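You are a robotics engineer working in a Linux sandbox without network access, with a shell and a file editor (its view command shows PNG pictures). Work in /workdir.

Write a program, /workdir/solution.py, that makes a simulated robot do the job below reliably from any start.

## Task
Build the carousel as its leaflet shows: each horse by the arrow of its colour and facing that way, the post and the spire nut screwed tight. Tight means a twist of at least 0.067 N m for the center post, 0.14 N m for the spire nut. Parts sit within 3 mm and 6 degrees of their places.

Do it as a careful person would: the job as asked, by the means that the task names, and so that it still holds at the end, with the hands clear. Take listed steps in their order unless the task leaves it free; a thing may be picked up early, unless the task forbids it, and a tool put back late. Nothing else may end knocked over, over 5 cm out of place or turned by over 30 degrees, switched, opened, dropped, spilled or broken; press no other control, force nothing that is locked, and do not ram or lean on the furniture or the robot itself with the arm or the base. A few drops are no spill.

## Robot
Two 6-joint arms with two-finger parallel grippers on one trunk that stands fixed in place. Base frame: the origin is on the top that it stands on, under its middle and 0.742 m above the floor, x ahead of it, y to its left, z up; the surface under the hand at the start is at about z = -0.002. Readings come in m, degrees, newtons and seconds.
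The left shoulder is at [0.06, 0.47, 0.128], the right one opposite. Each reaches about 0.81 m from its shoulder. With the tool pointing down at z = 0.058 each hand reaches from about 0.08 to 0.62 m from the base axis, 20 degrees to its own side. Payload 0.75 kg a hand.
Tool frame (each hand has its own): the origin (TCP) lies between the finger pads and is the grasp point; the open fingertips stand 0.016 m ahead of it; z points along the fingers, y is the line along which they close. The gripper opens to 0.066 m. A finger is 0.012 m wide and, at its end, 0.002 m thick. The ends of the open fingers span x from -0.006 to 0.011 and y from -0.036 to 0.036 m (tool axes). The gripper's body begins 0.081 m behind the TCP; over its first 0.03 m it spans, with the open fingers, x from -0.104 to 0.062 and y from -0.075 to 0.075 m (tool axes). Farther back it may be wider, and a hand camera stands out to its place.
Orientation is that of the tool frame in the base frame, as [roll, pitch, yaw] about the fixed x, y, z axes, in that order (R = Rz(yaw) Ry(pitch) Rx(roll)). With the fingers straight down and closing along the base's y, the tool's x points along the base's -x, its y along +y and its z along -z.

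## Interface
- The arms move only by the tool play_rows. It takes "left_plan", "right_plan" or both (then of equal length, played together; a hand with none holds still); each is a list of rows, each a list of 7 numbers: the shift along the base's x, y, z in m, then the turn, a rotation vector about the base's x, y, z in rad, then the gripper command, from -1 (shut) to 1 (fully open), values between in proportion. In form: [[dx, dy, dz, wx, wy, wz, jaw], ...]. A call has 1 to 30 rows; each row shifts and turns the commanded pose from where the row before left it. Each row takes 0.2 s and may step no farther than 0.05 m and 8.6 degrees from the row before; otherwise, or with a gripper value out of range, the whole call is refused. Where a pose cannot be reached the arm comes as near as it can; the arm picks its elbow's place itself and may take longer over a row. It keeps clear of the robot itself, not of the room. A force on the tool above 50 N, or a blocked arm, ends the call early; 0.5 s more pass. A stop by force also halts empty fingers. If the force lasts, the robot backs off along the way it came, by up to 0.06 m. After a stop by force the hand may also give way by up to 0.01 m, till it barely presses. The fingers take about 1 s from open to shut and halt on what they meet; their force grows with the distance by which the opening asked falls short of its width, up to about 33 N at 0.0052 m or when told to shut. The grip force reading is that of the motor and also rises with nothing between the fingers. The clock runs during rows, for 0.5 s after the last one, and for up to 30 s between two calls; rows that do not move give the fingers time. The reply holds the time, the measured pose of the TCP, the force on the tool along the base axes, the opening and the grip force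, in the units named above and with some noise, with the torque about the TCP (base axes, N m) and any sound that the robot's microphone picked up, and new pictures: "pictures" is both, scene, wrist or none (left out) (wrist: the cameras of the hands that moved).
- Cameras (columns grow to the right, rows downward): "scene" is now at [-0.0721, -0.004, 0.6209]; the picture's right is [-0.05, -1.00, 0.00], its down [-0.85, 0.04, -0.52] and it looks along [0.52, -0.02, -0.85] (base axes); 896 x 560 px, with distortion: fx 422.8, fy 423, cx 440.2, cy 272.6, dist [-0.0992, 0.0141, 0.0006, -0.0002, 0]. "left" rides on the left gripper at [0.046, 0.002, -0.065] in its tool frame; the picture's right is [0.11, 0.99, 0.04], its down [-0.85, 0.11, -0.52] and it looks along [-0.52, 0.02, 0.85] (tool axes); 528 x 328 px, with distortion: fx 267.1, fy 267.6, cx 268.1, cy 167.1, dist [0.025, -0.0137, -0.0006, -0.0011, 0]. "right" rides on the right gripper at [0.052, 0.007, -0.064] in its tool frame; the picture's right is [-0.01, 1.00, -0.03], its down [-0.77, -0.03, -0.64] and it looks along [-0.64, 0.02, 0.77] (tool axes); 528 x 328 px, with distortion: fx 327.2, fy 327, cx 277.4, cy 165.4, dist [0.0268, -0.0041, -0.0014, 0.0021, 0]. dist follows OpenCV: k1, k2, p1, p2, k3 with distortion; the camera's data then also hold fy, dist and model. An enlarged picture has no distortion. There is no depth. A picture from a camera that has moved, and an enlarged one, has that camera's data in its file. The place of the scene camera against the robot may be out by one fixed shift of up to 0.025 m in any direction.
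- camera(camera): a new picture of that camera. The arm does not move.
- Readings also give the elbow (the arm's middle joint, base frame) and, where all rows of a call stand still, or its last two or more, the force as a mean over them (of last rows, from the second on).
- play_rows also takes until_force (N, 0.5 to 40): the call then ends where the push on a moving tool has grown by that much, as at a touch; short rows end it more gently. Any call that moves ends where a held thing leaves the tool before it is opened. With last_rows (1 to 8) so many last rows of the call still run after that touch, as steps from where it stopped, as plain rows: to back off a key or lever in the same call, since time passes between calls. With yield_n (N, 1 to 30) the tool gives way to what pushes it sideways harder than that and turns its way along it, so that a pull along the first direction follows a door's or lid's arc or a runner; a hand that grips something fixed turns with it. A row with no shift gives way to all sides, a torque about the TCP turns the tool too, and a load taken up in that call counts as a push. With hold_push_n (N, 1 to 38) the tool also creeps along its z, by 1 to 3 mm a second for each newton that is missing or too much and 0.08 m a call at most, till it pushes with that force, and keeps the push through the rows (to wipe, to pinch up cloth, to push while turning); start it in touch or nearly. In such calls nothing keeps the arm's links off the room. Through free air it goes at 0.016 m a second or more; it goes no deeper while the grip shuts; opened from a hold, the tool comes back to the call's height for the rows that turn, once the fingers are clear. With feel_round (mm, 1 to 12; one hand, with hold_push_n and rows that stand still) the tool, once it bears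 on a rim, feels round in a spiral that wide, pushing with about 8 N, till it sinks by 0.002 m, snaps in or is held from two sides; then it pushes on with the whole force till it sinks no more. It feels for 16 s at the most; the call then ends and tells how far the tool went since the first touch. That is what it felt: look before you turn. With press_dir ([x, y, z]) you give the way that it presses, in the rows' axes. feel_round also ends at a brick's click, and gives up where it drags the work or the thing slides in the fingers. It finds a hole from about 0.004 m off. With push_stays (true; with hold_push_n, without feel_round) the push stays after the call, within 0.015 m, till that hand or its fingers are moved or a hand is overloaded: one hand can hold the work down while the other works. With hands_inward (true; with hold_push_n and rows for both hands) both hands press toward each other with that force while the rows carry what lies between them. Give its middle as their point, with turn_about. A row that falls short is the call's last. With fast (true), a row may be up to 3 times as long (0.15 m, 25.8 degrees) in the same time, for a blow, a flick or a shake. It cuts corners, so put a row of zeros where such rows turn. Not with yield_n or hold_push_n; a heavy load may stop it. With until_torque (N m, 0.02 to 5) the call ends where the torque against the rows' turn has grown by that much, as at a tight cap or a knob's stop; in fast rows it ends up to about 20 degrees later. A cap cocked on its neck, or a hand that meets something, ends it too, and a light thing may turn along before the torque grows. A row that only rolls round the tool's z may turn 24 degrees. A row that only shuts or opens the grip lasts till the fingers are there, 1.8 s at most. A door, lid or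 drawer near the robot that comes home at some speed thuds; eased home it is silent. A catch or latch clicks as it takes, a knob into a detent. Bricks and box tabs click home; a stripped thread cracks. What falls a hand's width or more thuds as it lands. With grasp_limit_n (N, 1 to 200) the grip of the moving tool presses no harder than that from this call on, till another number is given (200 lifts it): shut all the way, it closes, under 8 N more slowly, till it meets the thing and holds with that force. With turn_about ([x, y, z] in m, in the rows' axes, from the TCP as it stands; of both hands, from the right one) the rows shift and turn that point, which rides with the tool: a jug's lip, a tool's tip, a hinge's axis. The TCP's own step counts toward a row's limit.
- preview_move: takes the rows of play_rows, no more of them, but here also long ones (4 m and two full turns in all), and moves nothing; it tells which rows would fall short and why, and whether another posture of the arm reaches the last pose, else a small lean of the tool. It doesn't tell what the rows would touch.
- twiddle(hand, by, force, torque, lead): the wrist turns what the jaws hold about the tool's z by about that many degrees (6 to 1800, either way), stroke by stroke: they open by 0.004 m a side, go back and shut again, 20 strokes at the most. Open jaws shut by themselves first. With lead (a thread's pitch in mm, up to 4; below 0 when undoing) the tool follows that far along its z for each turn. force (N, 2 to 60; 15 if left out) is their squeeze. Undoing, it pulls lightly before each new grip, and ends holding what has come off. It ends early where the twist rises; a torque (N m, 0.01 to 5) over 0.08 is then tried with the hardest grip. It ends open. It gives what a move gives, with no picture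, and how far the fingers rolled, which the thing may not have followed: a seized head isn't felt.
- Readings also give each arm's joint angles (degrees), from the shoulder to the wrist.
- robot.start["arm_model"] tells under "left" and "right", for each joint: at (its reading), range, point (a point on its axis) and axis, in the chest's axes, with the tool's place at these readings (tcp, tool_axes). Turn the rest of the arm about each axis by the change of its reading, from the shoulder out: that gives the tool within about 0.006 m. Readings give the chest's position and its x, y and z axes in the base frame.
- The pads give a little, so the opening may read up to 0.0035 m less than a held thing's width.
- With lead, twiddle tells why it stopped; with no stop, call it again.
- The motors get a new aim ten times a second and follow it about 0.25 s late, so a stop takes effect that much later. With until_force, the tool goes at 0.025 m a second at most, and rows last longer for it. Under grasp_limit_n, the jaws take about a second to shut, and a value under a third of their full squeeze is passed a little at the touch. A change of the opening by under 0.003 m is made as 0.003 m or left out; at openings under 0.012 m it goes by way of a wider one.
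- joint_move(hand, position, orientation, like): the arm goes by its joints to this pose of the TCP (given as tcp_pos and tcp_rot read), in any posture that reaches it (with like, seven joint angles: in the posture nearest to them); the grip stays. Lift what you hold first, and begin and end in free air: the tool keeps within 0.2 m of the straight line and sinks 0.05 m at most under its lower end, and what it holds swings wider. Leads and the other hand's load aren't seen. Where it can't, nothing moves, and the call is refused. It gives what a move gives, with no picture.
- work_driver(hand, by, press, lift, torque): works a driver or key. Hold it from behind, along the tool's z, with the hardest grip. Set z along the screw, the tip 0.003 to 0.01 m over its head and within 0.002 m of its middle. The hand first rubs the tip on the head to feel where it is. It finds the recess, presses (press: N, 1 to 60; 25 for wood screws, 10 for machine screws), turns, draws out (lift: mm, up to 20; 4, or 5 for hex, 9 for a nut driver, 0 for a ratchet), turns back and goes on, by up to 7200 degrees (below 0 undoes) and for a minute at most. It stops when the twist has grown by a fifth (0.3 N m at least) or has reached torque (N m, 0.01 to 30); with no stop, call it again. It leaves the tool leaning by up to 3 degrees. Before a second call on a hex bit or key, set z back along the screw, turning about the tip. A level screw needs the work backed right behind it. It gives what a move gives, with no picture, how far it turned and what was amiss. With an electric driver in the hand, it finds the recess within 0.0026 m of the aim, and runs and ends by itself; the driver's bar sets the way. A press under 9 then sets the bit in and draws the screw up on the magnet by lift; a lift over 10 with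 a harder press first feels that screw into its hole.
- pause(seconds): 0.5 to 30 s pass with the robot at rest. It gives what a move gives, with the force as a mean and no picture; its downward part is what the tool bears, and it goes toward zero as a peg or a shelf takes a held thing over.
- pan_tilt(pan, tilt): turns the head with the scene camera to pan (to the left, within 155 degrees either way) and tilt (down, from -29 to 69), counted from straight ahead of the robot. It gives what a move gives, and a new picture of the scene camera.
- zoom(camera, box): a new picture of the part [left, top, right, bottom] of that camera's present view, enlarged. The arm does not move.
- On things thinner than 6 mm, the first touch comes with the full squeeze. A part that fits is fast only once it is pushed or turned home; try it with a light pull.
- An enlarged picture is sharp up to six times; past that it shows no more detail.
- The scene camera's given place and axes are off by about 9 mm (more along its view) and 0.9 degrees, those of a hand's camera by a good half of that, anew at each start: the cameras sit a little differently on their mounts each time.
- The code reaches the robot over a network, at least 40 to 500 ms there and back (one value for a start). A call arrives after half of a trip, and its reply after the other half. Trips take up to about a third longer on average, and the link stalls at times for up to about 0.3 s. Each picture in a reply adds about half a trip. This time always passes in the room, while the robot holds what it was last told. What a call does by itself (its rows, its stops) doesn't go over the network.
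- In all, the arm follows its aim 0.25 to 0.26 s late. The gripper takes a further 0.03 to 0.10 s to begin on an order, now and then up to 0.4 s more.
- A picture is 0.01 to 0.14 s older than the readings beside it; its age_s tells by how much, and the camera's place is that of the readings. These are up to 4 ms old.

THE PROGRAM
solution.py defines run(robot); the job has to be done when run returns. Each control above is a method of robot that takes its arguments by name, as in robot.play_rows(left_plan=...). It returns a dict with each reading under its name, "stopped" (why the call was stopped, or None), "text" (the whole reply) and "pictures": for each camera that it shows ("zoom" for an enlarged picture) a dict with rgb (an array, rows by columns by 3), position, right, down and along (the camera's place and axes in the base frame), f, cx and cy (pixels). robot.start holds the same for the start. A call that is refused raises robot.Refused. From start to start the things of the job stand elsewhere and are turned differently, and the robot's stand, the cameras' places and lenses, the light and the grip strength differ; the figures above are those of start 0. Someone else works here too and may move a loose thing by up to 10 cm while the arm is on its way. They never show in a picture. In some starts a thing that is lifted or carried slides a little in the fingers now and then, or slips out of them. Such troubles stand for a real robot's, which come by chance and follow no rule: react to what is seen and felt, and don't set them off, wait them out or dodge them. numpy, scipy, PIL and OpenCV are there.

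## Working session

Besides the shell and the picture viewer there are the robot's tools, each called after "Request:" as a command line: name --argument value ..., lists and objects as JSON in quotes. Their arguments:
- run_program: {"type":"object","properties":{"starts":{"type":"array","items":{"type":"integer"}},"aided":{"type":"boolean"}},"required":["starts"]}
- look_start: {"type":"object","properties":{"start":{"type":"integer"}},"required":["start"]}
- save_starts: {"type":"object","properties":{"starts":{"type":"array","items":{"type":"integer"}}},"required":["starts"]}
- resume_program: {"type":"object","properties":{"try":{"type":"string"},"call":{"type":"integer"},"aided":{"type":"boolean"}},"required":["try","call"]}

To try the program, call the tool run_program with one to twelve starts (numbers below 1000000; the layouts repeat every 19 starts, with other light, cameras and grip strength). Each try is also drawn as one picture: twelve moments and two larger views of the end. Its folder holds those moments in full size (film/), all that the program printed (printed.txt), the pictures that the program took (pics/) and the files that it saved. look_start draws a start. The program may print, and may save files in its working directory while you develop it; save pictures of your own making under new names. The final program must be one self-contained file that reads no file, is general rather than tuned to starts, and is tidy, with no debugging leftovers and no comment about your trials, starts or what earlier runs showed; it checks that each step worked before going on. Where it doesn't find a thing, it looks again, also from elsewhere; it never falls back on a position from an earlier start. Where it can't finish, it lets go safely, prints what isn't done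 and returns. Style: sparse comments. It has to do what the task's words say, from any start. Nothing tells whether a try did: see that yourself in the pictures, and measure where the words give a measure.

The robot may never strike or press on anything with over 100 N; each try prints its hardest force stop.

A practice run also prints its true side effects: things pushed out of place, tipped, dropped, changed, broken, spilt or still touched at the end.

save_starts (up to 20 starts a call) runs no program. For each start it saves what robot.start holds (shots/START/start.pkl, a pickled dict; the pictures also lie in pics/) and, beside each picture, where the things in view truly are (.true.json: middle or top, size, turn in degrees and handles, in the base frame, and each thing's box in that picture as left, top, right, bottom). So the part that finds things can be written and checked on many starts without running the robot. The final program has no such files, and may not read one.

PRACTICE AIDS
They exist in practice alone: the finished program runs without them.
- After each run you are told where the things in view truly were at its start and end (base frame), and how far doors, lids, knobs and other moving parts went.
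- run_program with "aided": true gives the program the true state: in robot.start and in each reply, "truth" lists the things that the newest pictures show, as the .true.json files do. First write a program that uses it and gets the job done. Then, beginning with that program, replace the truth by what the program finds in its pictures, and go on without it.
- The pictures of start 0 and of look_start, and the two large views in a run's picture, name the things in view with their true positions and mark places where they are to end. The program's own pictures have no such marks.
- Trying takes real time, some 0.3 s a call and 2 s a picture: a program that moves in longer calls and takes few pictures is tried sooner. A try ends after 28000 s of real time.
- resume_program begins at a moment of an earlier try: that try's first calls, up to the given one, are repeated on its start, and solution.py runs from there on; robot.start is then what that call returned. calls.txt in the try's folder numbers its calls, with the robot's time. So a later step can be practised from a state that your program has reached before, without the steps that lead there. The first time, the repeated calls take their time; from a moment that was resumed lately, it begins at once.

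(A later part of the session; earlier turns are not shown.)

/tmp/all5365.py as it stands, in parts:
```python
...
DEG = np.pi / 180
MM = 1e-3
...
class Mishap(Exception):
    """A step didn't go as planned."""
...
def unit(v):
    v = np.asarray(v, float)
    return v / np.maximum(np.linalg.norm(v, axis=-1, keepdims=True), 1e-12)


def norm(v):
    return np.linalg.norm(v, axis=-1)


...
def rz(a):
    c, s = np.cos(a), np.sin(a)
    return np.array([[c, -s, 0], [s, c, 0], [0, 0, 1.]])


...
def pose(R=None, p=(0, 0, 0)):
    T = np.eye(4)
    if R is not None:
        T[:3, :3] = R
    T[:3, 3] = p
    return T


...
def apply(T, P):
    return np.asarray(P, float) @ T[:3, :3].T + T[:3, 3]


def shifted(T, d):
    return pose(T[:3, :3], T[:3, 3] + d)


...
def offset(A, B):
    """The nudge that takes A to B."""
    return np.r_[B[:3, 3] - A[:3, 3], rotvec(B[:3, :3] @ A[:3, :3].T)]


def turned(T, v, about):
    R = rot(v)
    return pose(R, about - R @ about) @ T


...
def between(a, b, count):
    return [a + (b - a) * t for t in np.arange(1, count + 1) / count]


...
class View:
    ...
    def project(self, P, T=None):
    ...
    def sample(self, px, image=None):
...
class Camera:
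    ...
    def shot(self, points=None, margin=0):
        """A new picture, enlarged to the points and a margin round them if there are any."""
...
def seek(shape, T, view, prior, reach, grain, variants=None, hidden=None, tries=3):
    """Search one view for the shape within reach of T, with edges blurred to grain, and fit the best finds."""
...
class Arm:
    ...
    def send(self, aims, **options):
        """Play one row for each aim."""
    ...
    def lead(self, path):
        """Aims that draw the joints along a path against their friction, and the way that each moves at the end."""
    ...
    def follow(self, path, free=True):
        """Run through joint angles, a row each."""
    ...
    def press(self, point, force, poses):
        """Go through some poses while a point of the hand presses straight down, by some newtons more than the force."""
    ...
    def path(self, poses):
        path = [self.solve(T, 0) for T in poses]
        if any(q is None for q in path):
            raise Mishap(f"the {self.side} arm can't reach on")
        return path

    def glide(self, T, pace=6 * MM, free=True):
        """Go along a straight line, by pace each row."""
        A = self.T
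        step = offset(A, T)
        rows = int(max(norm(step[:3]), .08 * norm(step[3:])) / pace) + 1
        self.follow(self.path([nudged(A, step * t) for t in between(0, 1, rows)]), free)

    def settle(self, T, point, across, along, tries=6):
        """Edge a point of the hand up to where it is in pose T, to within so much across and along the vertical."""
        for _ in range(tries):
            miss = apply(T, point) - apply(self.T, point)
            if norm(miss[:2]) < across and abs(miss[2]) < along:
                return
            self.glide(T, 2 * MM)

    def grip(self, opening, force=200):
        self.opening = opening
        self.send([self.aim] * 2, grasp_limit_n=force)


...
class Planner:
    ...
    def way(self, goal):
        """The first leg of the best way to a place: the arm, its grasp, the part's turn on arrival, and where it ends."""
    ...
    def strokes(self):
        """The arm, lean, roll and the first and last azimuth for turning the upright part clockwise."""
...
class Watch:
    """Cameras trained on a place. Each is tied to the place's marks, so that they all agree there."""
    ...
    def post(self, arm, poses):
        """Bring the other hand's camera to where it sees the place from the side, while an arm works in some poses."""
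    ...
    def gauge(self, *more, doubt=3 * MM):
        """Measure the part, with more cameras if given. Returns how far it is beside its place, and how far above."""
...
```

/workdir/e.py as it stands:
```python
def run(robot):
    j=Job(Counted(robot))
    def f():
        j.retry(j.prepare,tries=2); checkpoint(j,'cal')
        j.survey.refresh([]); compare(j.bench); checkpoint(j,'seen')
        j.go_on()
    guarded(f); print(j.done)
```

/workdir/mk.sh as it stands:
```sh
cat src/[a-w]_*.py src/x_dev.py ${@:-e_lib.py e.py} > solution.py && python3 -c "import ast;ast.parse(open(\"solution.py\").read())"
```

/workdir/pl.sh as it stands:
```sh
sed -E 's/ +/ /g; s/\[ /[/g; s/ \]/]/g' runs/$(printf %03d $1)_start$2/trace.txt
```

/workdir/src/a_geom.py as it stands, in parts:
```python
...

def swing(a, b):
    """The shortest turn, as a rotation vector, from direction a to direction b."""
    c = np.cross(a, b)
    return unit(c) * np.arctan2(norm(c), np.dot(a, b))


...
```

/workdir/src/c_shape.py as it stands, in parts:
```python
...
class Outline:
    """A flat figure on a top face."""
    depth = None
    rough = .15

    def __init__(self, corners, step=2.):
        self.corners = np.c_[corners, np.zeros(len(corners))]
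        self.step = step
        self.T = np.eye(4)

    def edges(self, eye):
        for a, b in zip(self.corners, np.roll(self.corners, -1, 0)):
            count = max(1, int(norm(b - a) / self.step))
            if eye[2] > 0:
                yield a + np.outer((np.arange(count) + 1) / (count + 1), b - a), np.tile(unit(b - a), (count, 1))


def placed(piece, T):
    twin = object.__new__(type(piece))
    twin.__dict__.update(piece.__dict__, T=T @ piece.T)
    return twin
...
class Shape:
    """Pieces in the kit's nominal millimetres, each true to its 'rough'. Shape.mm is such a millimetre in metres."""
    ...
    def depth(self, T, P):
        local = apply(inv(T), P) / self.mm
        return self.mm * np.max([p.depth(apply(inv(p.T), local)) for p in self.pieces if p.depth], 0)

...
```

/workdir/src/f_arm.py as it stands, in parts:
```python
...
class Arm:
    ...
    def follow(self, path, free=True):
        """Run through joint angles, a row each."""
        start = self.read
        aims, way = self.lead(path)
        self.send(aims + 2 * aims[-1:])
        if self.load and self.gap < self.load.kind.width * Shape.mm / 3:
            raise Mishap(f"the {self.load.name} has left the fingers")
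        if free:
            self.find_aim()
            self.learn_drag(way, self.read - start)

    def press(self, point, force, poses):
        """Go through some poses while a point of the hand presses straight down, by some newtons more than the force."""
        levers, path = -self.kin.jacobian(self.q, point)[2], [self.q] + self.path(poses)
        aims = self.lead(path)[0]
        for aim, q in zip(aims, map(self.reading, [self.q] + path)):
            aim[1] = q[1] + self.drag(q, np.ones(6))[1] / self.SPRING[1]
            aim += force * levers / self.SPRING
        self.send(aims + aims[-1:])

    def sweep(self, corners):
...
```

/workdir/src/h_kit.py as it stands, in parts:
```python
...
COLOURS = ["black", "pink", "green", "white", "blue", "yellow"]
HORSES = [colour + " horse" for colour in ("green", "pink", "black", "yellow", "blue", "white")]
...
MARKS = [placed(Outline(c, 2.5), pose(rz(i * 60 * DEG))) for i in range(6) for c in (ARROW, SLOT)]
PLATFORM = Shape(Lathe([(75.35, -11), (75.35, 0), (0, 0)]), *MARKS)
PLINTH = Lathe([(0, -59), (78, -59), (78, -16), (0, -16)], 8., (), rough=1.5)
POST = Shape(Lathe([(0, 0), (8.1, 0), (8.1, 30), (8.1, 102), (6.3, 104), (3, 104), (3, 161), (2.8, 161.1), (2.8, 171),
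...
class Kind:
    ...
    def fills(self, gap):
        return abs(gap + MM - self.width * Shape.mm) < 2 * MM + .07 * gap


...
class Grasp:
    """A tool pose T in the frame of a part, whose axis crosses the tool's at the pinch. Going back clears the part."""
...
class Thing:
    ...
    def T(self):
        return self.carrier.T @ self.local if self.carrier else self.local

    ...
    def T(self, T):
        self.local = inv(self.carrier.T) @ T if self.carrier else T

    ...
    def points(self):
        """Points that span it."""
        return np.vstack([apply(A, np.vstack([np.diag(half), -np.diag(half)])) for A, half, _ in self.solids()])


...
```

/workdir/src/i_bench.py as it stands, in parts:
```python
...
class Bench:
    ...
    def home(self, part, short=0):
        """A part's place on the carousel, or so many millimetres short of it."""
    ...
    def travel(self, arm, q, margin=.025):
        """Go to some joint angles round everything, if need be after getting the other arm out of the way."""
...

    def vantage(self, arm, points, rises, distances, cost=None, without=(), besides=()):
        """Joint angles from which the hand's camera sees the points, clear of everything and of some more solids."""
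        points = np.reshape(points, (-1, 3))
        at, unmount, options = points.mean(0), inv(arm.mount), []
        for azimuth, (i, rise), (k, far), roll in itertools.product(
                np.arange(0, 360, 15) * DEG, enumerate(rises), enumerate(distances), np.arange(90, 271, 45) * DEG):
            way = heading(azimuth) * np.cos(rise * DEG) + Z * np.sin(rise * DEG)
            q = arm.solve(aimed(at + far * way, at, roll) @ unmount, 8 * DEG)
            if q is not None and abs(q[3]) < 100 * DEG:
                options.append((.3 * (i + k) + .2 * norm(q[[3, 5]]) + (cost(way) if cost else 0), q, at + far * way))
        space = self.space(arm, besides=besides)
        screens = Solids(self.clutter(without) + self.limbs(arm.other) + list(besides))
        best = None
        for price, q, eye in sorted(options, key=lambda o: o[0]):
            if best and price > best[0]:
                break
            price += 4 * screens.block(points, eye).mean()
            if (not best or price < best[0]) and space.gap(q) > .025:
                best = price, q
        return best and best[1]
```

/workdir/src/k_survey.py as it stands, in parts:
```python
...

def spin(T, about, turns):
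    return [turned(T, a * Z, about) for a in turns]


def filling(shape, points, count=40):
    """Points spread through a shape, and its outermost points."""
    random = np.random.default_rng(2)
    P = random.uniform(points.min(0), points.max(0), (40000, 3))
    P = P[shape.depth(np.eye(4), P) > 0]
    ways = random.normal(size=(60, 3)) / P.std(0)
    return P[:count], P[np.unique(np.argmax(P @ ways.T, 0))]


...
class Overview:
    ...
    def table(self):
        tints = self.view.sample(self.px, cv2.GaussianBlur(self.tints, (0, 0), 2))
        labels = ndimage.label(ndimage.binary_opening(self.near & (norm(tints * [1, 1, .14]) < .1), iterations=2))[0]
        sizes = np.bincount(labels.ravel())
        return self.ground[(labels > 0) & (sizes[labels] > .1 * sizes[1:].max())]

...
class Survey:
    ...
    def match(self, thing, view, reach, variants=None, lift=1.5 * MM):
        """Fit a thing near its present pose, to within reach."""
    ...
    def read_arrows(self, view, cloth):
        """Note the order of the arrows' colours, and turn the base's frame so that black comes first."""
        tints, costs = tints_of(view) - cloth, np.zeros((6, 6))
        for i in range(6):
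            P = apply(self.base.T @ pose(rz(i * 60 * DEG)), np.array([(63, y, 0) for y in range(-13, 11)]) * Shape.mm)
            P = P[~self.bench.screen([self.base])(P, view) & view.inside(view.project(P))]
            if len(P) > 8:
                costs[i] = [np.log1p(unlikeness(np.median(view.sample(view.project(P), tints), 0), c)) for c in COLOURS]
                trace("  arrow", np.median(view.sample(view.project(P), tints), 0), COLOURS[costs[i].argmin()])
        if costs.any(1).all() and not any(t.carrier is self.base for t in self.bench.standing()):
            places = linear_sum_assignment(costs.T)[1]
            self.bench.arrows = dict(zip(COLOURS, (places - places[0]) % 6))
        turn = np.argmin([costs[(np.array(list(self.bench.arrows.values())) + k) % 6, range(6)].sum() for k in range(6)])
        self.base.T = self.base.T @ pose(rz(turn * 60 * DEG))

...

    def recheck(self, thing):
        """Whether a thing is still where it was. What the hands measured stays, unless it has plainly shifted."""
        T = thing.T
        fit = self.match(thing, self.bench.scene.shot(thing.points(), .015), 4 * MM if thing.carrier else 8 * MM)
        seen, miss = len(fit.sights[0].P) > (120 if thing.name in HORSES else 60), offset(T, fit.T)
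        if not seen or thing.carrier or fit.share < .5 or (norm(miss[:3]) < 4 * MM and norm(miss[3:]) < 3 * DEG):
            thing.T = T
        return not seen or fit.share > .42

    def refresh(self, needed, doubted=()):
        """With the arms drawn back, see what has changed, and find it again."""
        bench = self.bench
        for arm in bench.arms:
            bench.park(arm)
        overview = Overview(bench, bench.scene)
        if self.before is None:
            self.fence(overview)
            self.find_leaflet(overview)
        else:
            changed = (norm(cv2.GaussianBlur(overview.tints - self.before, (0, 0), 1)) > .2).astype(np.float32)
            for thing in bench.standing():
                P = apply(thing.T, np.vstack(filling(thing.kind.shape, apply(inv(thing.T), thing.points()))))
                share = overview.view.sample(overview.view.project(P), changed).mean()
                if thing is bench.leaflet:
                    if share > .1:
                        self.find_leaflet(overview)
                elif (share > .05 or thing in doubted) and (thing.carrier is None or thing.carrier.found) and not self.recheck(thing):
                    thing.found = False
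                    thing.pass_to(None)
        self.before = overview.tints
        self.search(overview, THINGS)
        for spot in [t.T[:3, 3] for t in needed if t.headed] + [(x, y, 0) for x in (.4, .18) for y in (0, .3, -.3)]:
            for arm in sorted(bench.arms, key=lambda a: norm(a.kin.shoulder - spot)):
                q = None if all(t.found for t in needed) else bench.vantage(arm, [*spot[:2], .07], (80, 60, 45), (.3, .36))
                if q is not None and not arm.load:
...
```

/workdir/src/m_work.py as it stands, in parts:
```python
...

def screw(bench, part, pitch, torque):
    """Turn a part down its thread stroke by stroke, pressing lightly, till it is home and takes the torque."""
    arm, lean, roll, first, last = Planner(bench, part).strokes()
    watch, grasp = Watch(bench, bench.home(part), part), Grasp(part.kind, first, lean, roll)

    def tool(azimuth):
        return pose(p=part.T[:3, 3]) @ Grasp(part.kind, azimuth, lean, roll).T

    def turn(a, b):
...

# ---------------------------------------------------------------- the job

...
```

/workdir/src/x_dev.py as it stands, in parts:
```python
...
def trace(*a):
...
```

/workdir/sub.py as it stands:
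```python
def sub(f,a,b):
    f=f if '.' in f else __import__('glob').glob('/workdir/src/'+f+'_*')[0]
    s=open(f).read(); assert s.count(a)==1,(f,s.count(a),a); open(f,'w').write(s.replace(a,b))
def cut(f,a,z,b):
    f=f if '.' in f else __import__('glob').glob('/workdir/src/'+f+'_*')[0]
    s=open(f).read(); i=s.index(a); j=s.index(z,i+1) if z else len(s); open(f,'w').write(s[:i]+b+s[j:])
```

```bash
cd /workdir && sh pl.sh 32 0 | awk '/COMPARE/{p=1} p' | cut -c1-420 | head -120
```

```text
c73 COMPARE scale 1.004 base 2,3,1/0; disc 1,0,1/0; canopy -1,-0,1/0; rack 3,2,-2/-0; green 3,1,-2/-1; pink 3,1,-3/-0; black 2,0,-1/-1; yellow 3,2,-3/-1; blue 2,0,-1/-1; white 4,3,-4/-1; holder 5,2,-6/-1; post 3,1,-5/1; drum 4,1,-1/0; collar 3,-1,-1/0; nut 5,-2,-2/0; leaflet -4,7,-2/-1
c73 CHECKPOINT seen t 162 cpu 29
c75 match base [#45 0.92 n332 st0] [330.62 13.9 60.35] yaw 18
c76 match holder [#46 0.89 n195 st0] [296.44 188.14 -7.71] yaw 88
c77 match post [#47 0.90 n161 st0] [293.95 187.08 1.16] yaw 89
c77 plan post 0.20 left lean 20 
c81 locate [#48 0.67 0.74 n251 st1] [-2.8 -1.5 -0.82 0.38 -0.82 0.01] [1.41 0.67 0.29]
c85 gap 15.5 [0.41 0.16 -0.74 -0.12 0.24 0.08]
c89 marks [#49 0.92 0.81 n405 st0] [-0.26 -0.13 -0.02] [0.06 0.1 0.2] [-0.08 -0.14 0.01]
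c93 marks [#50 0.92 0.81 0.92 n466 st0] [0.05 -0.01 -0.] [0.15 0.01 -0.16] [-0.13 -1.24 0.38] [1.03 0.96 0.26]
c93 gauge [#51 0.89 0.77 0.76 n240 st0] [-1.76 0.48 5.66 0.36 0.24 0.01] at [-1.25 1.62 30.82] tilt 0.9
c101 marks [#52 0.92 0.80 0.88 n429 st0] [0.02 -0.03 0.01] [0.1 -0. -0.05] [-0.09 -0.35 0.06] [0.72 0.53 0.23]
c101 gauge [#53 0.91 0.79 0.74 n251 st3] [-1.37 3.84 -0.07 2.28 1.11 0.03] at [1.84 0.38 7.58] tilt 1.5
c106 marks [#54 0.92 0.80 0.90 n417 st0] [-0.01 0.01 0.01] [-0.01 -0.01 0.03] [-0.05 -0.17 0.03] [0.79 0.7 0.04]
c106 gauge [#55 0.81 0.76 0.79 n248 st2] [-1.72 2.59 0.28 1.77 1.05 0.03] at [2.44 -0.27 7.63] tilt 1.2
c117 marks [#56 0.92 0.81 0.90 n413 st0] [-0.08 0.01 0.02] [-0.18 -0.03 0.15] [-0. -0.13 0.07] [0.68 0.78 0.18]
c117 gauge [#57 0.60 0.79 0.74 n237 st0] [-0.08 0.19 -0.5 0.72 0.46 0.01] at [-0.03 0.81 2.72] tilt 0.7
c120 marks [#58 0.91 0.81 n272 st1] [-0.71 1.42 -0.32] [0.3 0.02 -0.36] [0. -0.3 0.07]
c120 gauge [#59 0.51 0.81 n129 st1] [-0.02 1.13 -0.23 1.28 0.16 0.01] at [0.67 0.41 -1.98] tilt 1.3
c126 marks [#60 0.90 0.82 0.90 n457 st0] [0.1 0. 0.03] [0.1 -0.02 -0.13] [-0.05 -0.06 0.02] [1.08 1.43 0.18]
c126 gauge [#61 0.30 0.77 0.71 n296 st0] [-0.4 -0.1 -0.06 -0.26 0.27 0.] at [0.27 0.31 -2.04] tilt 1.0
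c126 strokes 1.64 0 [30. 0. 165. 75.]
c129 marks [#62 0.90 0.81 n368 st0] [-0.44 -0.15 -0.02] [0.56 0.23 0.05] [-0.16 0.04 -0.27]
c134 marks [#63 0.91 0.80 0.91 n438 st0] [0.12 0.02 -0.] [0.13 -0.02 -0.13] [-0.15 -0.65 0.16] [1.23 1.94 0.19]
c134 gauge [#64 0.77 0.75 0.78 n320 st0] [0.1 -0.31 0.98 -0.91 -0.4 -0.01] at [0.33 0. 3.47] tilt 0.5
c138 turn [0.54 -1.04 -1.4] tq -0.11 gap 15.5
c142 marks [#65 0.90 0.79 n232 st2] [0.58 -1.78 -0.59] [0.08 -0.01 -0.05] [-0.04 -0.79 0.17]
c142 gauge [#66 0.93 0.84 n156 st2] [0.23 0.09 -1.18 -0.27 -0.01 -0.] at [0.56 0.09 2.29] tilt 0.5
c146 turn [0.07 -1.06 -1.53] tq -0.13 gap 15.5
c150 marks [#67 0.91 0.80 n229 st1] [0.4 -1.34 -0.74] [0.05 -0.01 -0.05] [0.01 -0.54 0.1]
c150 gauge [#68 0.94 0.84 n156 st0] [0.18 0.01 -0.56 0.01 0.04 -0.] at [0.75 0.09 1.73] tilt 0.4
c153 turn [-0.06 -1.31 -0.09] tq -0.03 gap 15.5
c157 marks [#69 0.91 0.81 n231 st1] [0.53 -1.18 -1.21] [0.01 -0.01 0.01] [-0.01 -0.24 0.03]
c157 gauge [#70 0.95 0.85 n162 st0] [0.07 0.04 -0.37 0.02 0.04 0.] at [0.81 0.11 1.36] tilt 0.4
c160 turn [0.25 -0.71 -1.27] tq -0.10 gap 15.5
c164 marks [#71 0.93 0.81 n225 st3] [0.44 -2.09 -1.49] [-0.09 -0.02 0.18] [-0.05 0.39 -0.11]
c164 gauge [#72 0.95 0.88 n161 st0] [-0.04 0.01 -0.27 0.02 -0.02 0.] at [0.77 0.09 1.09] tilt 0.4
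c170 turn [1.06 -1.94 -0.49] tq -0.03 gap 15.5
c171 turn [1.53 -2.05 -0.74] tq -0.05 gap 15.5
c172 turn [1.92 -2.66 -0.64] tq -0.06 gap 15.5
c173 turn [1.47 -1.91 -0.67] tq -0.09 gap 15.5
c174 turn [0.39 0.09 -1.07] tq -0.07 gap 15.5
c175 turn [0.11 0.09 -1.14] tq -0.05 gap 15.5
c176 turn [0.15 0.04 -1.23] tq -0.01 gap 15.5
c180 marks [#73 0.92 0.80 n227 st0] [0.64 0.05 -0.05] [-0.08 0.01 0.15] [-0.01 -0.03 -0.08]
c180 gauge [#74 0.94 0.88 n161 st0] [0.01 -0.02 -0.3 -0.01 0.04 -0.] at [0.78 0.08 0.79] tilt 0.4
c186 turn [1.34 -1.66 -0.43] tq 0.01 gap 15.5
c187 turn [1.84 -2.86 -0.53] tq -0.04 gap 15.5
c188 turn [2.51 -3.82 -0.89] tq -0.04 gap 15.5
c189 turn [1.58 -2.53 -0.96] tq -0.08 gap 15.5
c190 turn [0.46 -0.98 -0.96] tq -0.09 gap 15.5
c191 turn [0.5 -0.87 -1.07] tq -0.09 gap 15.5
c192 turn [-0.15 -0.56 -1.01] tq -0.12 gap 15.5
c196 marks [#75 0.91 0.80 n223 st1] [0.73 -0.78 -0.17] [0.02 0. -0.] [0.02 -0.19 -0.03]
c196 gauge [#76 0.95 0.88 n162 st0] [0.02 0.01 -0.37 -0.02 0. -0.] at [0.81 0.09 0.42] tilt 0.4
c201 turn [1.39 -1.91 -1.35] tq -0.04 gap 15.5
c202 turn [2.33 -3.52 -1.35] tq -0.05 gap 15.5
c203 turn [2.65 -4.54 -1.69] tq -0.08 gap 15.5
c204 turn [1.43 -2.92 -1.74] tq -0.07 gap 15.5
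c205 turn [0.82 -1.71 -1.81] tq -0.03 gap 15.5
c206 turn [0.62 -1.48 -1.83] tq -0.07 gap 15.5
c207 turn [0.13 -1.19 -1.81] tq -0.05 gap 15.5
c211 marks [#77 0.91 0.80 n223 st1] [0.86 -1.1 -0.66] [0.11 -0. -0.15] [0.05 -0.25 -0.]
c211 gauge [#78 0.93 0.91 n166 st0] [0.08 -0.01 -0.41 -0.05 -0.03 -0.] at [0.89 0.07 0.01] tilt 0.4
c213 turn [0.97 -1.5 0.9] tq -0.07 gap 15.5
c214 turn [1.31 -2.09 0.64] tq -0.12 gap 15.5
c215 turn [1.8 -3.01 0.57] tq -0.05 gap 15.5
c216 turn [1.48 -2.73 0.42] tq -0.10 gap 15.5
c217 turn [0.29 -1.09 0.37] tq -0.01 gap 15.5
c218 turn [0.58 -1.08 0.33] tq -0.08 gap 15.5
c219 turn [0.13 -0.52 0.35] tq 0.02 gap 15.5
c223 marks [#79 0.91 0.79 n222 st1] [0.79 -1.03 -0.9] [0.17 0. -0.15] [-0.01 -0.03 -0.05]
c223 gauge [#80 0.95 0.87 n166 st0] [-0.07 0.02 -0.31 -0. 0.05 -0.] at [0.82 0.07 -0.3] tilt 0.4
c226 turn [1.27 -1.53 -0.42] tq -0.05 gap 15.5
c227 turn [2.12 -2.83 -0.62] tq -0.01 gap 15.5
c228 turn [2.32 -3.73 -0.57] tq -0.07 gap 15.5
c229 turn [1.49 -2.5 -0.67] tq -0.08 gap 15.5
c230 turn [0.78 -0.32 -0.89] tq -0.06 gap 15.5
c231 turn [0.42 -0.44 -1.01] tq -0.06 gap 15.5
c232 turn [0.3 -0.57 -1.25] tq -0.04 gap 15.5
c236 marks [#81 0.91 0.77 n217 st1] [1.01 -0.52 -0.99] [-0.11 -0.01 0.11] [0.05 -0.14 -0.01]
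c236 gauge [#82 0.93 0.87 n154 st0] [0.12 0.03 -0.48 0.04 0. 0.] at [0.94 0.09 -0.78] tilt 0.4
c238 turn [0.75 -0.82 0.96] tq -0.05 gap 15.5
c239 turn [1.76 -1.89 0.81] tq -0.02 gap 15.5
c240 turn [1.97 -2.8 0.69] tq -0.05 gap 15.5
c241 turn [1.79 -2.13 0.56] tq -0.10 gap 15.5
c242 turn [1.08 -0.9 0.4] tq -0.08 gap 15.5
c243 turn [0.86 -0.66 0.46] tq -0.08 gap 15.5
c244 turn [0.96 -0.26 0.51] tq -0.04 gap 15.5
c248 marks [#83 0.91 0.78 n216 st2] [1.67 -1.17 -0.92] [-0.03 -0.01 0.03] [0.04 0.01 -0.04]
c248 gauge [#84 0.95 0.88 n138 st0] [-0.02 -0.01 -0. 0.01 0.05 -0.] at [0.92 0.07 -0.78] tilt 0.3
c252 turn [1.2 -1.65 1.13] tq 0.04 gap 15.5
c253 turn [2.12 -3.13 0.89] tq -0.09 gap 15.5
c254 turn [2.83 -4.22 0.97] tq -0.04 gap 15.5
c255 turn [1.81 -3.65 0.77] tq -0.07 gap 15.5
c256 turn [0.45 -1.23 0.74] tq -0.02 gap 15.5
c257 turn [0.52 -1.29 0.58] tq 0.07 gap 15.5
c258 turn [0.14 -0.58 0.35] tq 0.12 gap 15.5
c262 marks [#85 0.30 0.32 n73 st4] [0.59 -1. -3.] [0.07 0.01 -0.03] [0.01 -0.75 0.04]
c262 marks [#86 0.29 0.30 n71 st4] [0.58 -0.99 -3.01] [0.09 0.01 -0.05] [-0. -0.72 0.04]
c262 MISHAP the base isn't where it was
c270 match base [#87 0.45 n196 st0] [338.68 3.16 59.92] yaw 7
c271 match holder [#88 0.94 n207 st0] [296.53 188.6 -7.77] yaw 88
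c272 match post [#89 0.88 n183 st0] [339.12 3.25 59.25] yaw 74
c272 strokes 1.76 0 [30. 0. 165. 75.]
c275 marks [#90 0.31 0.20 n120 st6] [-1.48 2.01 -2.99] [2.53 -2.96 0.44] [-0.59 1.01 1.65]
c275 marks [#91 0.31 0.24 n123 st4] [-0.31 1.67 -2.96] [1.35 -2.61 0.45] [-0.18 0.01 2.43]
c275 MISHAP the base isn't where it was
c280 match base [#92 0.45 n199 st0] [338.72 3.19 59.87] yaw 5
c281 match post [#93 0.88 n184 st0] [339.08 3.25 59.25] yaw 73
c281 strokes 1.76 0 [30. 0. 165. 75.]
c284 marks [#94 0.31 0.24 n125 st4] [-0.83 1.52 -2.95] [1.9 -2.46 0.43] [-0.37 0. 2.19]
c284 marks [#95 0.31 0.25 n125 st4] [-0.61 1.46 -2.98] [1.69 -2.4 0.41] [-0.29 -0.1 2.24]
c284 MISHAP the base isn't where it was
c289 match base [#96 0.45 n197 st1] [338.65 3.19 59.96] yaw 4
c290 match post [#97 0.88 n184 st0] [339.13 3.25 59.2] yaw 74
c290 strokes 1.76 0 [30. 0. 165. 75.]
c293 marks [#98 0.31 0.15 n116 st5] [-1.88 1.39 -2.94] [2.98 -2.33 0.39] [-0.74 0.29 1.67]
c293 marks [#99 0.30 0.25 n122 st4] [-0.34 1.64 -2.99] [1.46 -2.58 0.37] [-0.2 -0.07 2.43]
c293 MISHAP the base isn't where it was
```

```bash
cd /workdir
python3 - <<'E'
from sub import *
sub('f','''        """Go through some poses while a point of the hand presses straight down, by some newtons more than the force."""''','''        """Go through some poses while a point of the hand presses straight down. Returns the twist on the last joint."""''')
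sub('f',"        aims = self.lead(path)[0]\n","        aims, way = self.lead(path)\n")
sub('f',"""        self.send(aims + aims[-1:])
""","""        twists = []
        while len(twists) < 1 + 3 * any(twist > .1 for twist in twists):
            self.send(aims[-1:] if twists else aims + aims[-1:])
            twists.append(self.torques[5] - .7 * way[5] * self.FRICTION[5])
        return np.mean(twists)
""")
cut('m',"def screw(","# ---------------------------------------------------------------- the job",'''def turned_along(bench):
    """Whether the base has just been turned clockwise on the table."""
    base = bench.things["base"]
    view, middle = bench.scene.shot(base.T[:3, 3], .095), base.T[:3, 3]
    belief, screen = base.belief(3 * MM, .01 * MM, 1e-4, .3), bench.screen([base])
    still, turning = (seek(ARROWS, base.T, view, belief, 5 * MM, MM, spin(base.T, middle, turns * DEG), screen)
                      for turns in (np.arange(-3, 2), np.arange(-45, -5)))
    trace("  along", still, turning, offset(base.T, still.T)[5] / DEG, offset(base.T, turning.T)[5] / DEG)
    along = turning.share > max(still.share + .15, .55) and turning.support > 20
    base.T = turning.T if along else base.T
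    return along


def screw(bench, part, pitch, torque):
    """Turn a part down its thread stroke by stroke. The last lap goes in short steps and presses the base to the table.

    It is tight when it takes well over the torque, turns the pressed base along, or stays put under the hardest grip."""
    arm, lean, roll, first, last = Planner(bench, part).strokes()
    watch, grasp, middle = Watch(bench, bench.home(part), part), Grasp(part.kind, first, lean, roll), part.T[:3, 3]

    def tool(azimuth):
        crept = np.clip(part.T[:3, 3] - middle, -2 * MM, 2 * MM) * [1, 1, 0] * (first - azimuth) / (first - last)
        return pose(p=part.T[:3, 3] - crept) @ Grasp(part.kind, azimuth, lean, roll).T

    def turn(a, b, force):
        sunk = (apply(arm.T, grasp.pinch) - apply(tool(a), grasp.pinch)) * Z
        twist = arm.press(grasp.pinch, force, [shifted(tool(x), sunk) for x in between(a, b, int((a - b) / (6.5 * DEG)) + 1)])
        trace("  turn", (apply(arm.T, grasp.pinch) - apply(tool(b), grasp.pinch)) * 1000, "tw %.2f" % twist, "gap %.1f" % (arm.gap * 1000))
        return twist

    watch.post(arm, [tool(a) for a in np.linspace(last, first, 4)])
    arm.grip(part.kind.opening)
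    bench.travel(arm, arm.path([tool(first) @ grasp.back])[0])
    heights, tight = [watch.gauge(arm.camera)[1]], False
    arm.grasp, lap = grasp, int(2 * np.pi / (first - last)) + 1
    stops = np.linspace(first, last, int((first - last) / (14 * DEG)) + 1)
    arm.glide(tool(first), 4 * MM)
    while not tight:
        arm.settle(tool(first), grasp.pinch, MM, 1.5 * MM)
        arm.grip(0)
        if not part.kind.fills(arm.gap):
            raise Mishap(f"the fingers missed the {part.name}")
        if heights[-1] > .8 * pitch:
            turn(first, last, 1)
        else:
            tight = any(turn(a, b, 5) > torque + .14 or turned_along(bench) for a, b in zip(stops, stops[1:]))
        arm.grip(part.kind.opening)
        if not tight:
            arm.follow(arm.path([tool(x) for x in between(last, first, int((first - last) / (8 * DEG)) + 1)]))
            heights.append(watch.gauge(doubt=MM)[1])
            tight = len(heights) > lap and heights[-lap - 1] - heights[-1] < .35 * pitch
    arm.glide(arm.T @ grasp.back, 4 * MM)
    arm.grasp = None
    trace("screwed", np.array(heights[-6:]) * 1000)
    if heights[-1] > 1.5 * MM:
        raise Mishap(f"the {part.name} doesn't run down its thread")


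''')
sub('h',"PLINTH =","ARROWS = Shape(*MARKS)\nPLINTH =")
sub('c',"""for p in self.pieces if p.depth], 0)""","""for p in self.pieces], 0)""")
sub('c',"""    depth = None
    rough = .15
""","""    rough = .15
""")
sub('c',"""np.tile(unit(b - a), (count, 1))

""","""np.tile(unit(b - a), (count, 1))

    def depth(self, P):
        return np.full(P.shape[:-1], -1e3)

""")
E
grep -n "def depth" -A4 src/c_shape.py | tail -12
```

```text
--
80:    def depth(self, P):
81-        return np.full(P.shape[:-1], -1e3)
82-
83-
84-def placed(piece, T):
--
104:    def depth(self, T, P):
105-        local = apply(inv(T), P) / self.mm
106-        return self.mm * np.max([p.depth(apply(inv(p.T), local)) for p in self.pieces], 0)
107-
108-    def hides(self, T, P, eye):
```

```bash
cd /workdir && python3 - <<'E'
from sub import *
sub('c',"""for p in self.pieces], 0)""","""for p in self.pieces if p.depth]
                                or [np.full(P.shape[:-1], -1e3)], 0)""")
sub('c',"""    rough = .15
""","""    depth = None
    rough = .15
""")
sub('c',"""
    def depth(self, P):
        return np.full(P.shape[:-1], -1e3)
""","")
cut('m',"def turned_along","def screw","")
sub('m',"turned_along(bench)","bench.spun(-45, 0)")
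sub('m',"        if heights[-1] > .8 * pitch:","        if heights[-1] > (.8 * pitch if heights[-3:][0] - heights[-1] > pitch / lap else 2.5 * MM):")
sub('m',"    if heights[-1] > 1.5 * MM:","    if heights[-1] > 2.5 * MM:")
cut('k',"def spin(","def filling","")
sub('a',"def swing(",'''def spin(T, about, turns):
    return [turned(T, a * Z, about) for a in turns]


def swing(''')
sub('i',"    def vantage(",'''    def spun(self, low, high):
        """Whether the base has turned on the table, by an angle between these degrees. If so, its pose follows."""
        base = self.things["base"]
        middle, belief, screen = base.T[:3, 3], base.belief(3 * MM, .01 * MM, 1e-4, .5), self.screen([base])
        view = self.scene.shot(middle, .095)
        still, other = (seek(ARROWS, base.T, view, belief, 5 * MM, MM, spin(base.T, middle, turns * DEG), screen, 2)
                        for turns in (np.arange(-2, 3), np.arange(low, high)))
        trace("  spun", other, float(still.share), offset(base.T, other.T)[5] / DEG)
        plain = other.share > max(still.share + .15, .55) and other.support > 20
        base.T = other.T if plain else base.T
        return plain

    def vantage(''')
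cut('k',"    def recheck","    def refresh",'''    def recheck(self, thing, cloth):
        """Whether a thing is still where it was. What the hands measured stays, unless it has plainly shifted."""
        if thing is self.base:
            self.bench.spun(-30, 30)
        T, view = thing.T, self.bench.scene.shot(thing.points(), .015)
        fit = self.match(thing, view, 4 * MM if thing.carrier else 8 * MM)
        seen, miss = fit.count > (120 if thing.name in HORSES else 60), offset(T, fit.T)
        if not seen or thing.carrier or fit.share < .5 or (norm(miss[:3]) < 4 * MM and norm(miss[3:]) < 3 * DEG):
            thing.T = T
        if thing is self.base and fit.share > .5:
            self.read_arrows(view, cloth)
        return not seen or fit.share > (.42 if thing.carrier else .5)

''')
sub('k',"self.recheck(thing)","self.recheck(thing, overview.cloth)")
sub('k',"% 6, range(6)].sum() for k in range(6)])","% 6, range(6)].sum() + (k > 0) for k in range(6)])")
sub('k','''                trace("  arrow", np.median(view.sample(view.project(P), tints), 0), COLOURS[costs[i].argmin()])
''','')
sub('k',"        self.base.T = self.base.T @ pose(rz(turn * 60 * DEG))","        trace('  arrows', costs.argmin(1), costs.min(1), turn)\n        self.base.T = self.base.T @ pose(rz(turn * 60 * DEG))")
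E
sh mk.sh; sed -n '/def refresh/,$p' src/k_survey.py | head -8
```

```text
    def refresh(self, needed, doubted=()):
        """With the arms drawn back, see what has changed, and find it again."""
        bench = self.bench
        for arm in bench.arms:
            bench.park(arm)
        overview = Overview(bench, bench.scene)
        if self.before is None:
            self.fence(overview)
```

Request:
run_program --starts '[0,33,9,2]' --aided true

```text
start 0: the program ran to its end; ended at 1707 s after 1045 calls; force stops 0; side effects: none; picture: runs/033_start0/film.png
truly, at the start (base frame, m): carousel base middle [0.336, 0.009, 0.034], turned -102.0 degrees; white carousel horse middle [0.153, 0.357, 0.056], turned 9.0 degrees; blue carousel horse middle [0.183, 0.171, 0.056], turned 9.0 degrees; yellow carousel horse middle [0.161, 0.311, 0.056], turned 9.0 degrees; black carousel horse middle [0.19, 0.124, 0.056], turned 9.0 degrees; pink carousel horse middle [0.168, 0.264, 0.056], turned 9.0 degrees; green carousel horse middle [0.175, 0.217, 0.056], turned 9.0 degrees; mirror drum middle [0.35, 0.308, 0.051], turned -136.0 degrees; ceiling disc middle [0.325, -0.194, 0.015], turned -78.0 degrees; striped canopy middle [0.317, -0.417, 0.021], turned 33.0 degrees; canopy collar middle [0.494, -0.195, 0.004], turned 9.0 degrees; center post middle [0.289, 0.183, 0.093], turned 150.0 degrees; spire nut middle [0.469, -0.127, 0.009], turned 145.0 degrees; post holder middle [0.289, 0.183, 0.014], turned -92.0 degrees; horse holder middle [0.17, 0.24, 0.008], turned -81.0 degrees; carousel leaflet middle [0.632, -0.068, 0.127], turned -80.0 degrees
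truly, at the end (base frame, m): carousel base middle [0.35, 0.003, 0.034], turned -150.0 degrees; white carousel horse middle [0.299, 0.036, 0.097], turned -120.0 degrees; blue carousel horse middle [0.3, -0.018, 0.097], turned -60.0 degrees; yellow carousel horse middle [0.347, -0.043, 0.097], turned 0.0 degrees; black carousel horse middle [0.393, -0.016, 0.097], turned 60.0 degrees; pink carousel horse middle [0.391, 0.037, 0.097], turned 120.0 degrees; green carousel horse middle [0.344, 0.063, 0.097], turned 179.0 degrees; mirror drum middle [0.346, 0.01, 0.111], turned -117.0 degrees; ceiling disc middle [0.346, 0.01, 0.17], turned 150.0 degrees; striped canopy middle [0.346, 0.009, 0.192], turned -13.0 degrees; canopy collar middle [0.346, 0.01, 0.221], turned 38.0 degrees; center post middle [0.346, 0.01, 0.147], turned -147.0 degrees; spire nut middle [0.346, 0.01, 0.246], turned 166.0 degrees; horse holder middle [0.17, 0.243, 0.008], turned -81.0 degrees; post holder middle [0.289, 0.184, 0.014], turned -92.0 degrees
['post', 'green horse', 'pink horse', 'black horse', 'yellow horse', 'blue horse', 'white horse', 'drum', 'disc', 'canopy', 'collar', 'nut']

start 33: the program ran to its end; ended at 1967 s after 965 calls; force stops 0; side effects: mb blue is still touched; picture: runs/033_start33/film.png
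truly, at the start (base frame, m): carousel base middle [0.174, -0.08, 0.028], turned 77.0 degrees; white carousel horse middle [0.237, -0.252, 0.049], turned 175.0 degrees; blue carousel horse middle [0.229, -0.341, 0.049], turned 175.0 degrees; yellow carousel horse middle [0.233, -0.296, 0.049], turned 177.0 degrees; black carousel horse middle [0.222, -0.43, 0.049], turned 175.0 degrees; pink carousel horse middle [0.218, -0.475, 0.049], turned 175.0 degrees; green carousel horse middle [0.225, -0.386, 0.049], turned 173.0 degrees; mirror drum middle [0.093, -0.223, 0.044], turned -112.0 degrees; ceiling disc middle [0.236, 0.145, 0.01], turned 78.0 degrees; striped canopy middle [0.403, 0.333, 0.015], turned 33.0 degrees; canopy collar middle [0.102, 0.212, -0.001], turned -102.0 degrees; center post middle [0.005, -0.136, 0.084], turned 48.0 degrees; spire nut middle [0.076, 0.066, 0.004], turned 6.0 degrees; horse holder middle [0.229, -0.364, 0.002], turned 85.0 degrees; post holder middle [0.005, -0.136, 0.008], turned 68.0 degrees
truly, at the end (base frame, m): carousel base middle [0.17, -0.087, 0.028], turned 81.0 degrees; white carousel horse middle [0.239, -0.25, 0.049], turned 175.0 degrees; blue carousel horse middle [0.218, -0.404, 0.082], turned 173.0 degrees; yellow carousel horse middle [0.138, -0.057, 0.088], turned -127.0 degrees; black carousel horse middle [0.131, -0.107, 0.088], turned -69.0 degrees; pink carousel horse middle [0.171, -0.138, 0.088], turned -9.0 degrees; green carousel horse middle [0.218, -0.119, 0.088], turned 51.0 degrees; mirror drum middle [0.093, -0.223, 0.044], turned -112.0 degrees; ceiling disc middle [0.236, 0.145, 0.01], turned 78.0 degrees; striped canopy middle [0.403, 0.333, 0.015], turned 33.0 degrees; canopy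 collar middle [0.102, 0.212, -0.001], turned -102.0 degrees; center post middle [0.178, -0.088, 0.135], turned 145.0 degrees; spire nut middle [0.076, 0.066, 0.004], turned 6.0 degrees; horse holder middle [0.231, -0.362, 0.002], turned 85.0 degrees; post holder middle [0.006, -0.136, 0.008], turned 68.0 degrees
Trying again: the post doesn't go in.
Trying again: the post doesn't go in.
Trying again: the blue horse doesn't go in.
Trying again: the blue horse doesn't go in.
Trying again: the blue horse isn't where it should be.
Trying again: the blue horse doesn't go in.
Trying again: the blue horse isn't where it should be.
py", line 1889, in put
    aside, above = watch.gauge(arm.camera, doubt=4 * MM)
                   ~~~~~~~~~~~^^^^^^^^^^^^^^^^^^^^^^^^^^
  File "solution.py", line 1830, in gauge
    raise Mishap(f"the {part.name} isn't where it should be")
<run_path>.Mishap: the blue horse isn't where it should be

['post', 'green horse', 'pink horse', 'black horse', 'yellow horse']

start 9: the program ran to its end; ended at 1446 s after 634 calls; force stops 0; side effects: mb white is still touched; picture: runs/033_start9/film.png
truly, at the start (base frame, m): carousel base middle [0.313, -0.109, 0.032], turned -77.0 degrees; white carousel horse middle [0.211, 0.227, 0.053], turned -20.0 degrees; blue carousel horse middle [0.195, 0.184, 0.053], turned -20.0 degrees; yellow carousel horse middle [0.164, 0.098, 0.053], turned -20.0 degrees; black carousel horse middle [0.148, 0.055, 0.053], turned -21.0 degrees; pink carousel horse middle [0.18, 0.141, 0.053], turned -20.0 degrees; green carousel horse middle [0.227, 0.27, 0.053], turned -20.0 degrees; mirror drum middle [0.372, 0.283, 0.048], turned -40.0 degrees; ceiling disc middle [0.443, -0.381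, 0.014], turned -84.0 degrees; striped canopy middle [0.279, -0.284, 0.019], turned 76.0 degrees; canopy collar middle [0.405, -0.225, 0.003], turned 47.0 degrees; center post middle [0.387, 0.079, 0.089], turned -13.0 degrees; spire nut middle [0.46, 0.018, 0.007], turned 20.0 degrees; post holder middle [0.387, 0.079, 0.012], turned -103.0 degrees; horse holder middle [0.186, 0.163, 0.006], turned -110.0 degrees; carousel leaflet middle [0.62, -0.075, 0.13], turned -98.0 degrees
truly, at the end (base frame, m): carousel base middle [0.315, -0.112, 0.032], turned -81.0 degrees; white carousel horse middle [0.266, -0.143, 0.135], turned -64.0 degrees; blue carousel horse middle [0.317, -0.164, 0.093], turned 10.0 degrees; yellow carousel horse middle [0.356, -0.13, 0.093], turned 69.0 degrees; black carousel horse middle [0.346, -0.079, 0.093], turned 129.0 degrees; pink carousel horse middle [0.298, -0.063, 0.093], turned -170.0 degrees; green carousel horse middle [0.258, -0.097, 0.093], turned -111.0 degrees; mirror drum middle [0.372, 0.283, 0.048], turned -40.0 degrees; ceiling disc middle [0.443, -0.381, 0.014], turned -84.0 degrees; striped canopy middle [0.279, -0.284, 0.019], turned 76.0 degrees; canopy collar middle [0.405, -0.225, 0.003], turned 47.0 degrees; center post middle [0.307, -0.114, 0.141], turned -139.0 degrees; spire nut middle [0.461, 0.016, 0.007], turned -23.0 degrees; post holder middle [0.387, 0.081, 0.012], turned -103.0 degrees; carousel leaflet middle [0.62, -0.075, 0.13], turned -98.0 degrees; horse holder middle [0.177, 0.165, 0.006], turned -113.0 degrees
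Trying again: the white horse isn't where it should be.
Trying again: the white horse isn't where it should be.
Trying again: the white horse isn't where it should be.
Trying again: the white horse isn't where it should be.
Trying again: the white horse isn't where it should be.
y", line 1889, in put
    aside, above = watch.gauge(arm.camera, doubt=4 * MM)
                   ~~~~~~~~~~~^^^^^^^^^^^^^^^^^^^^^^^^^^
  File "solution.py", line 1830, in gauge
    raise Mishap(f"the {part.name} isn't where it should be")
<run_path>.Mishap: the white horse isn't where it should be

['post', 'green horse', 'pink horse', 'black horse', 'yellow horse', 'blue horse']

start 2: the program ran to its end; ended at 1727 s after 1091 calls; force stops 0; side effects: none; picture: runs/033_start2/film.png
truly, at the start (base frame, m): carousel base middle [0.257, -0.096, 0.026], turned -87.0 degrees; white carousel horse middle [0.123, 0.07, 0.047], turned -2.0 degrees; blue carousel horse middle [0.132, 0.3, 0.047], turned -2.0 degrees; yellow carousel horse middle [0.126, 0.162, 0.047], turned -2.0 degrees; black carousel horse middle [0.13, 0.254, 0.047], turned 2.0 degrees; pink carousel horse middle [0.128, 0.208, 0.047], turned -2.0 degrees; green carousel horse middle [0.125, 0.116, 0.047], turned -2.0 degrees; mirror drum middle [0.36, 0.065, 0.042], turned 68.0 degrees; ceiling disc middle [0.24, -0.282, 0.007], turned -73.0 degrees; striped canopy middle [0.245, -0.526, 0.012], turned 71.0 degrees; canopy collar middle [0.352, -0.173, -0.004], turned 111.0 degrees; center post middle [0.223, 0.105, 0.083], turned 3.0 degrees; spire nut middle [0.376, -0.122, 0.001], turned -89.0 degrees; post holder middle [0.223, 0.105, 0.006], turned -42.0 degrees; horse holder middle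 [0.126, 0.185, -0.001], turned -92.0 degrees; carousel leaflet middle [0.586, -0.043, 0.119], turned -73.0 degrees
truly, at the end (base frame, m): carousel base middle [0.28, -0.087, 0.026], turned -98.0 degrees; white carousel horse middle [0.224, -0.107, 0.087], turned -67.0 degrees; pink carousel horse middle [0.278, -0.034, 0.087], turned 170.0 degrees; green carousel horse middle [0.23, -0.055, 0.087], turned -128.0 degrees; ceiling disc middle [0.272, -0.087, 0.158], turned -124.0 degrees; striped canopy middle [0.272, -0.087, 0.179], turned 149.0 degrees; canopy collar middle [0.272, -0.087, 0.207], turned 135.0 degrees; center post middle [0.272, -0.086, 0.135], turned 99.0 degrees; spire nut middle [0.376, -0.122, 0.001], turned -89.0 degrees
Trying again: the base isn't where it was.
Trying again: the collar doesn't go in.
Trying again: the collar isn't where it should be.
Trying again: no hand can bring the nut to its place.
Trying again: no hand can bring the nut to its place.
Trying again: no hand can bring the nut to its place.
Trying again: no hand can bring the nut to its place.
Trying again: no hand can bring the nut to its place.
 in install
    arm, grasp, turn, place = Planner(bench, part).way(goal)
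                              ~~~~~~~~~~~~~~~~~~~~~~~~^^^^^^
  File "solution.py", line 1742, in way
    raise Mishap(f"no hand can bring the {part.name} to its place")
<run_path>.Mishap: no hand can bring the nut to its place

['post', 'green horse', 'pink horse', 'black horse', 'yellow horse', 'blue horse', 'white horse', 'drum', 'disc', 'canopy', 'collar']
```

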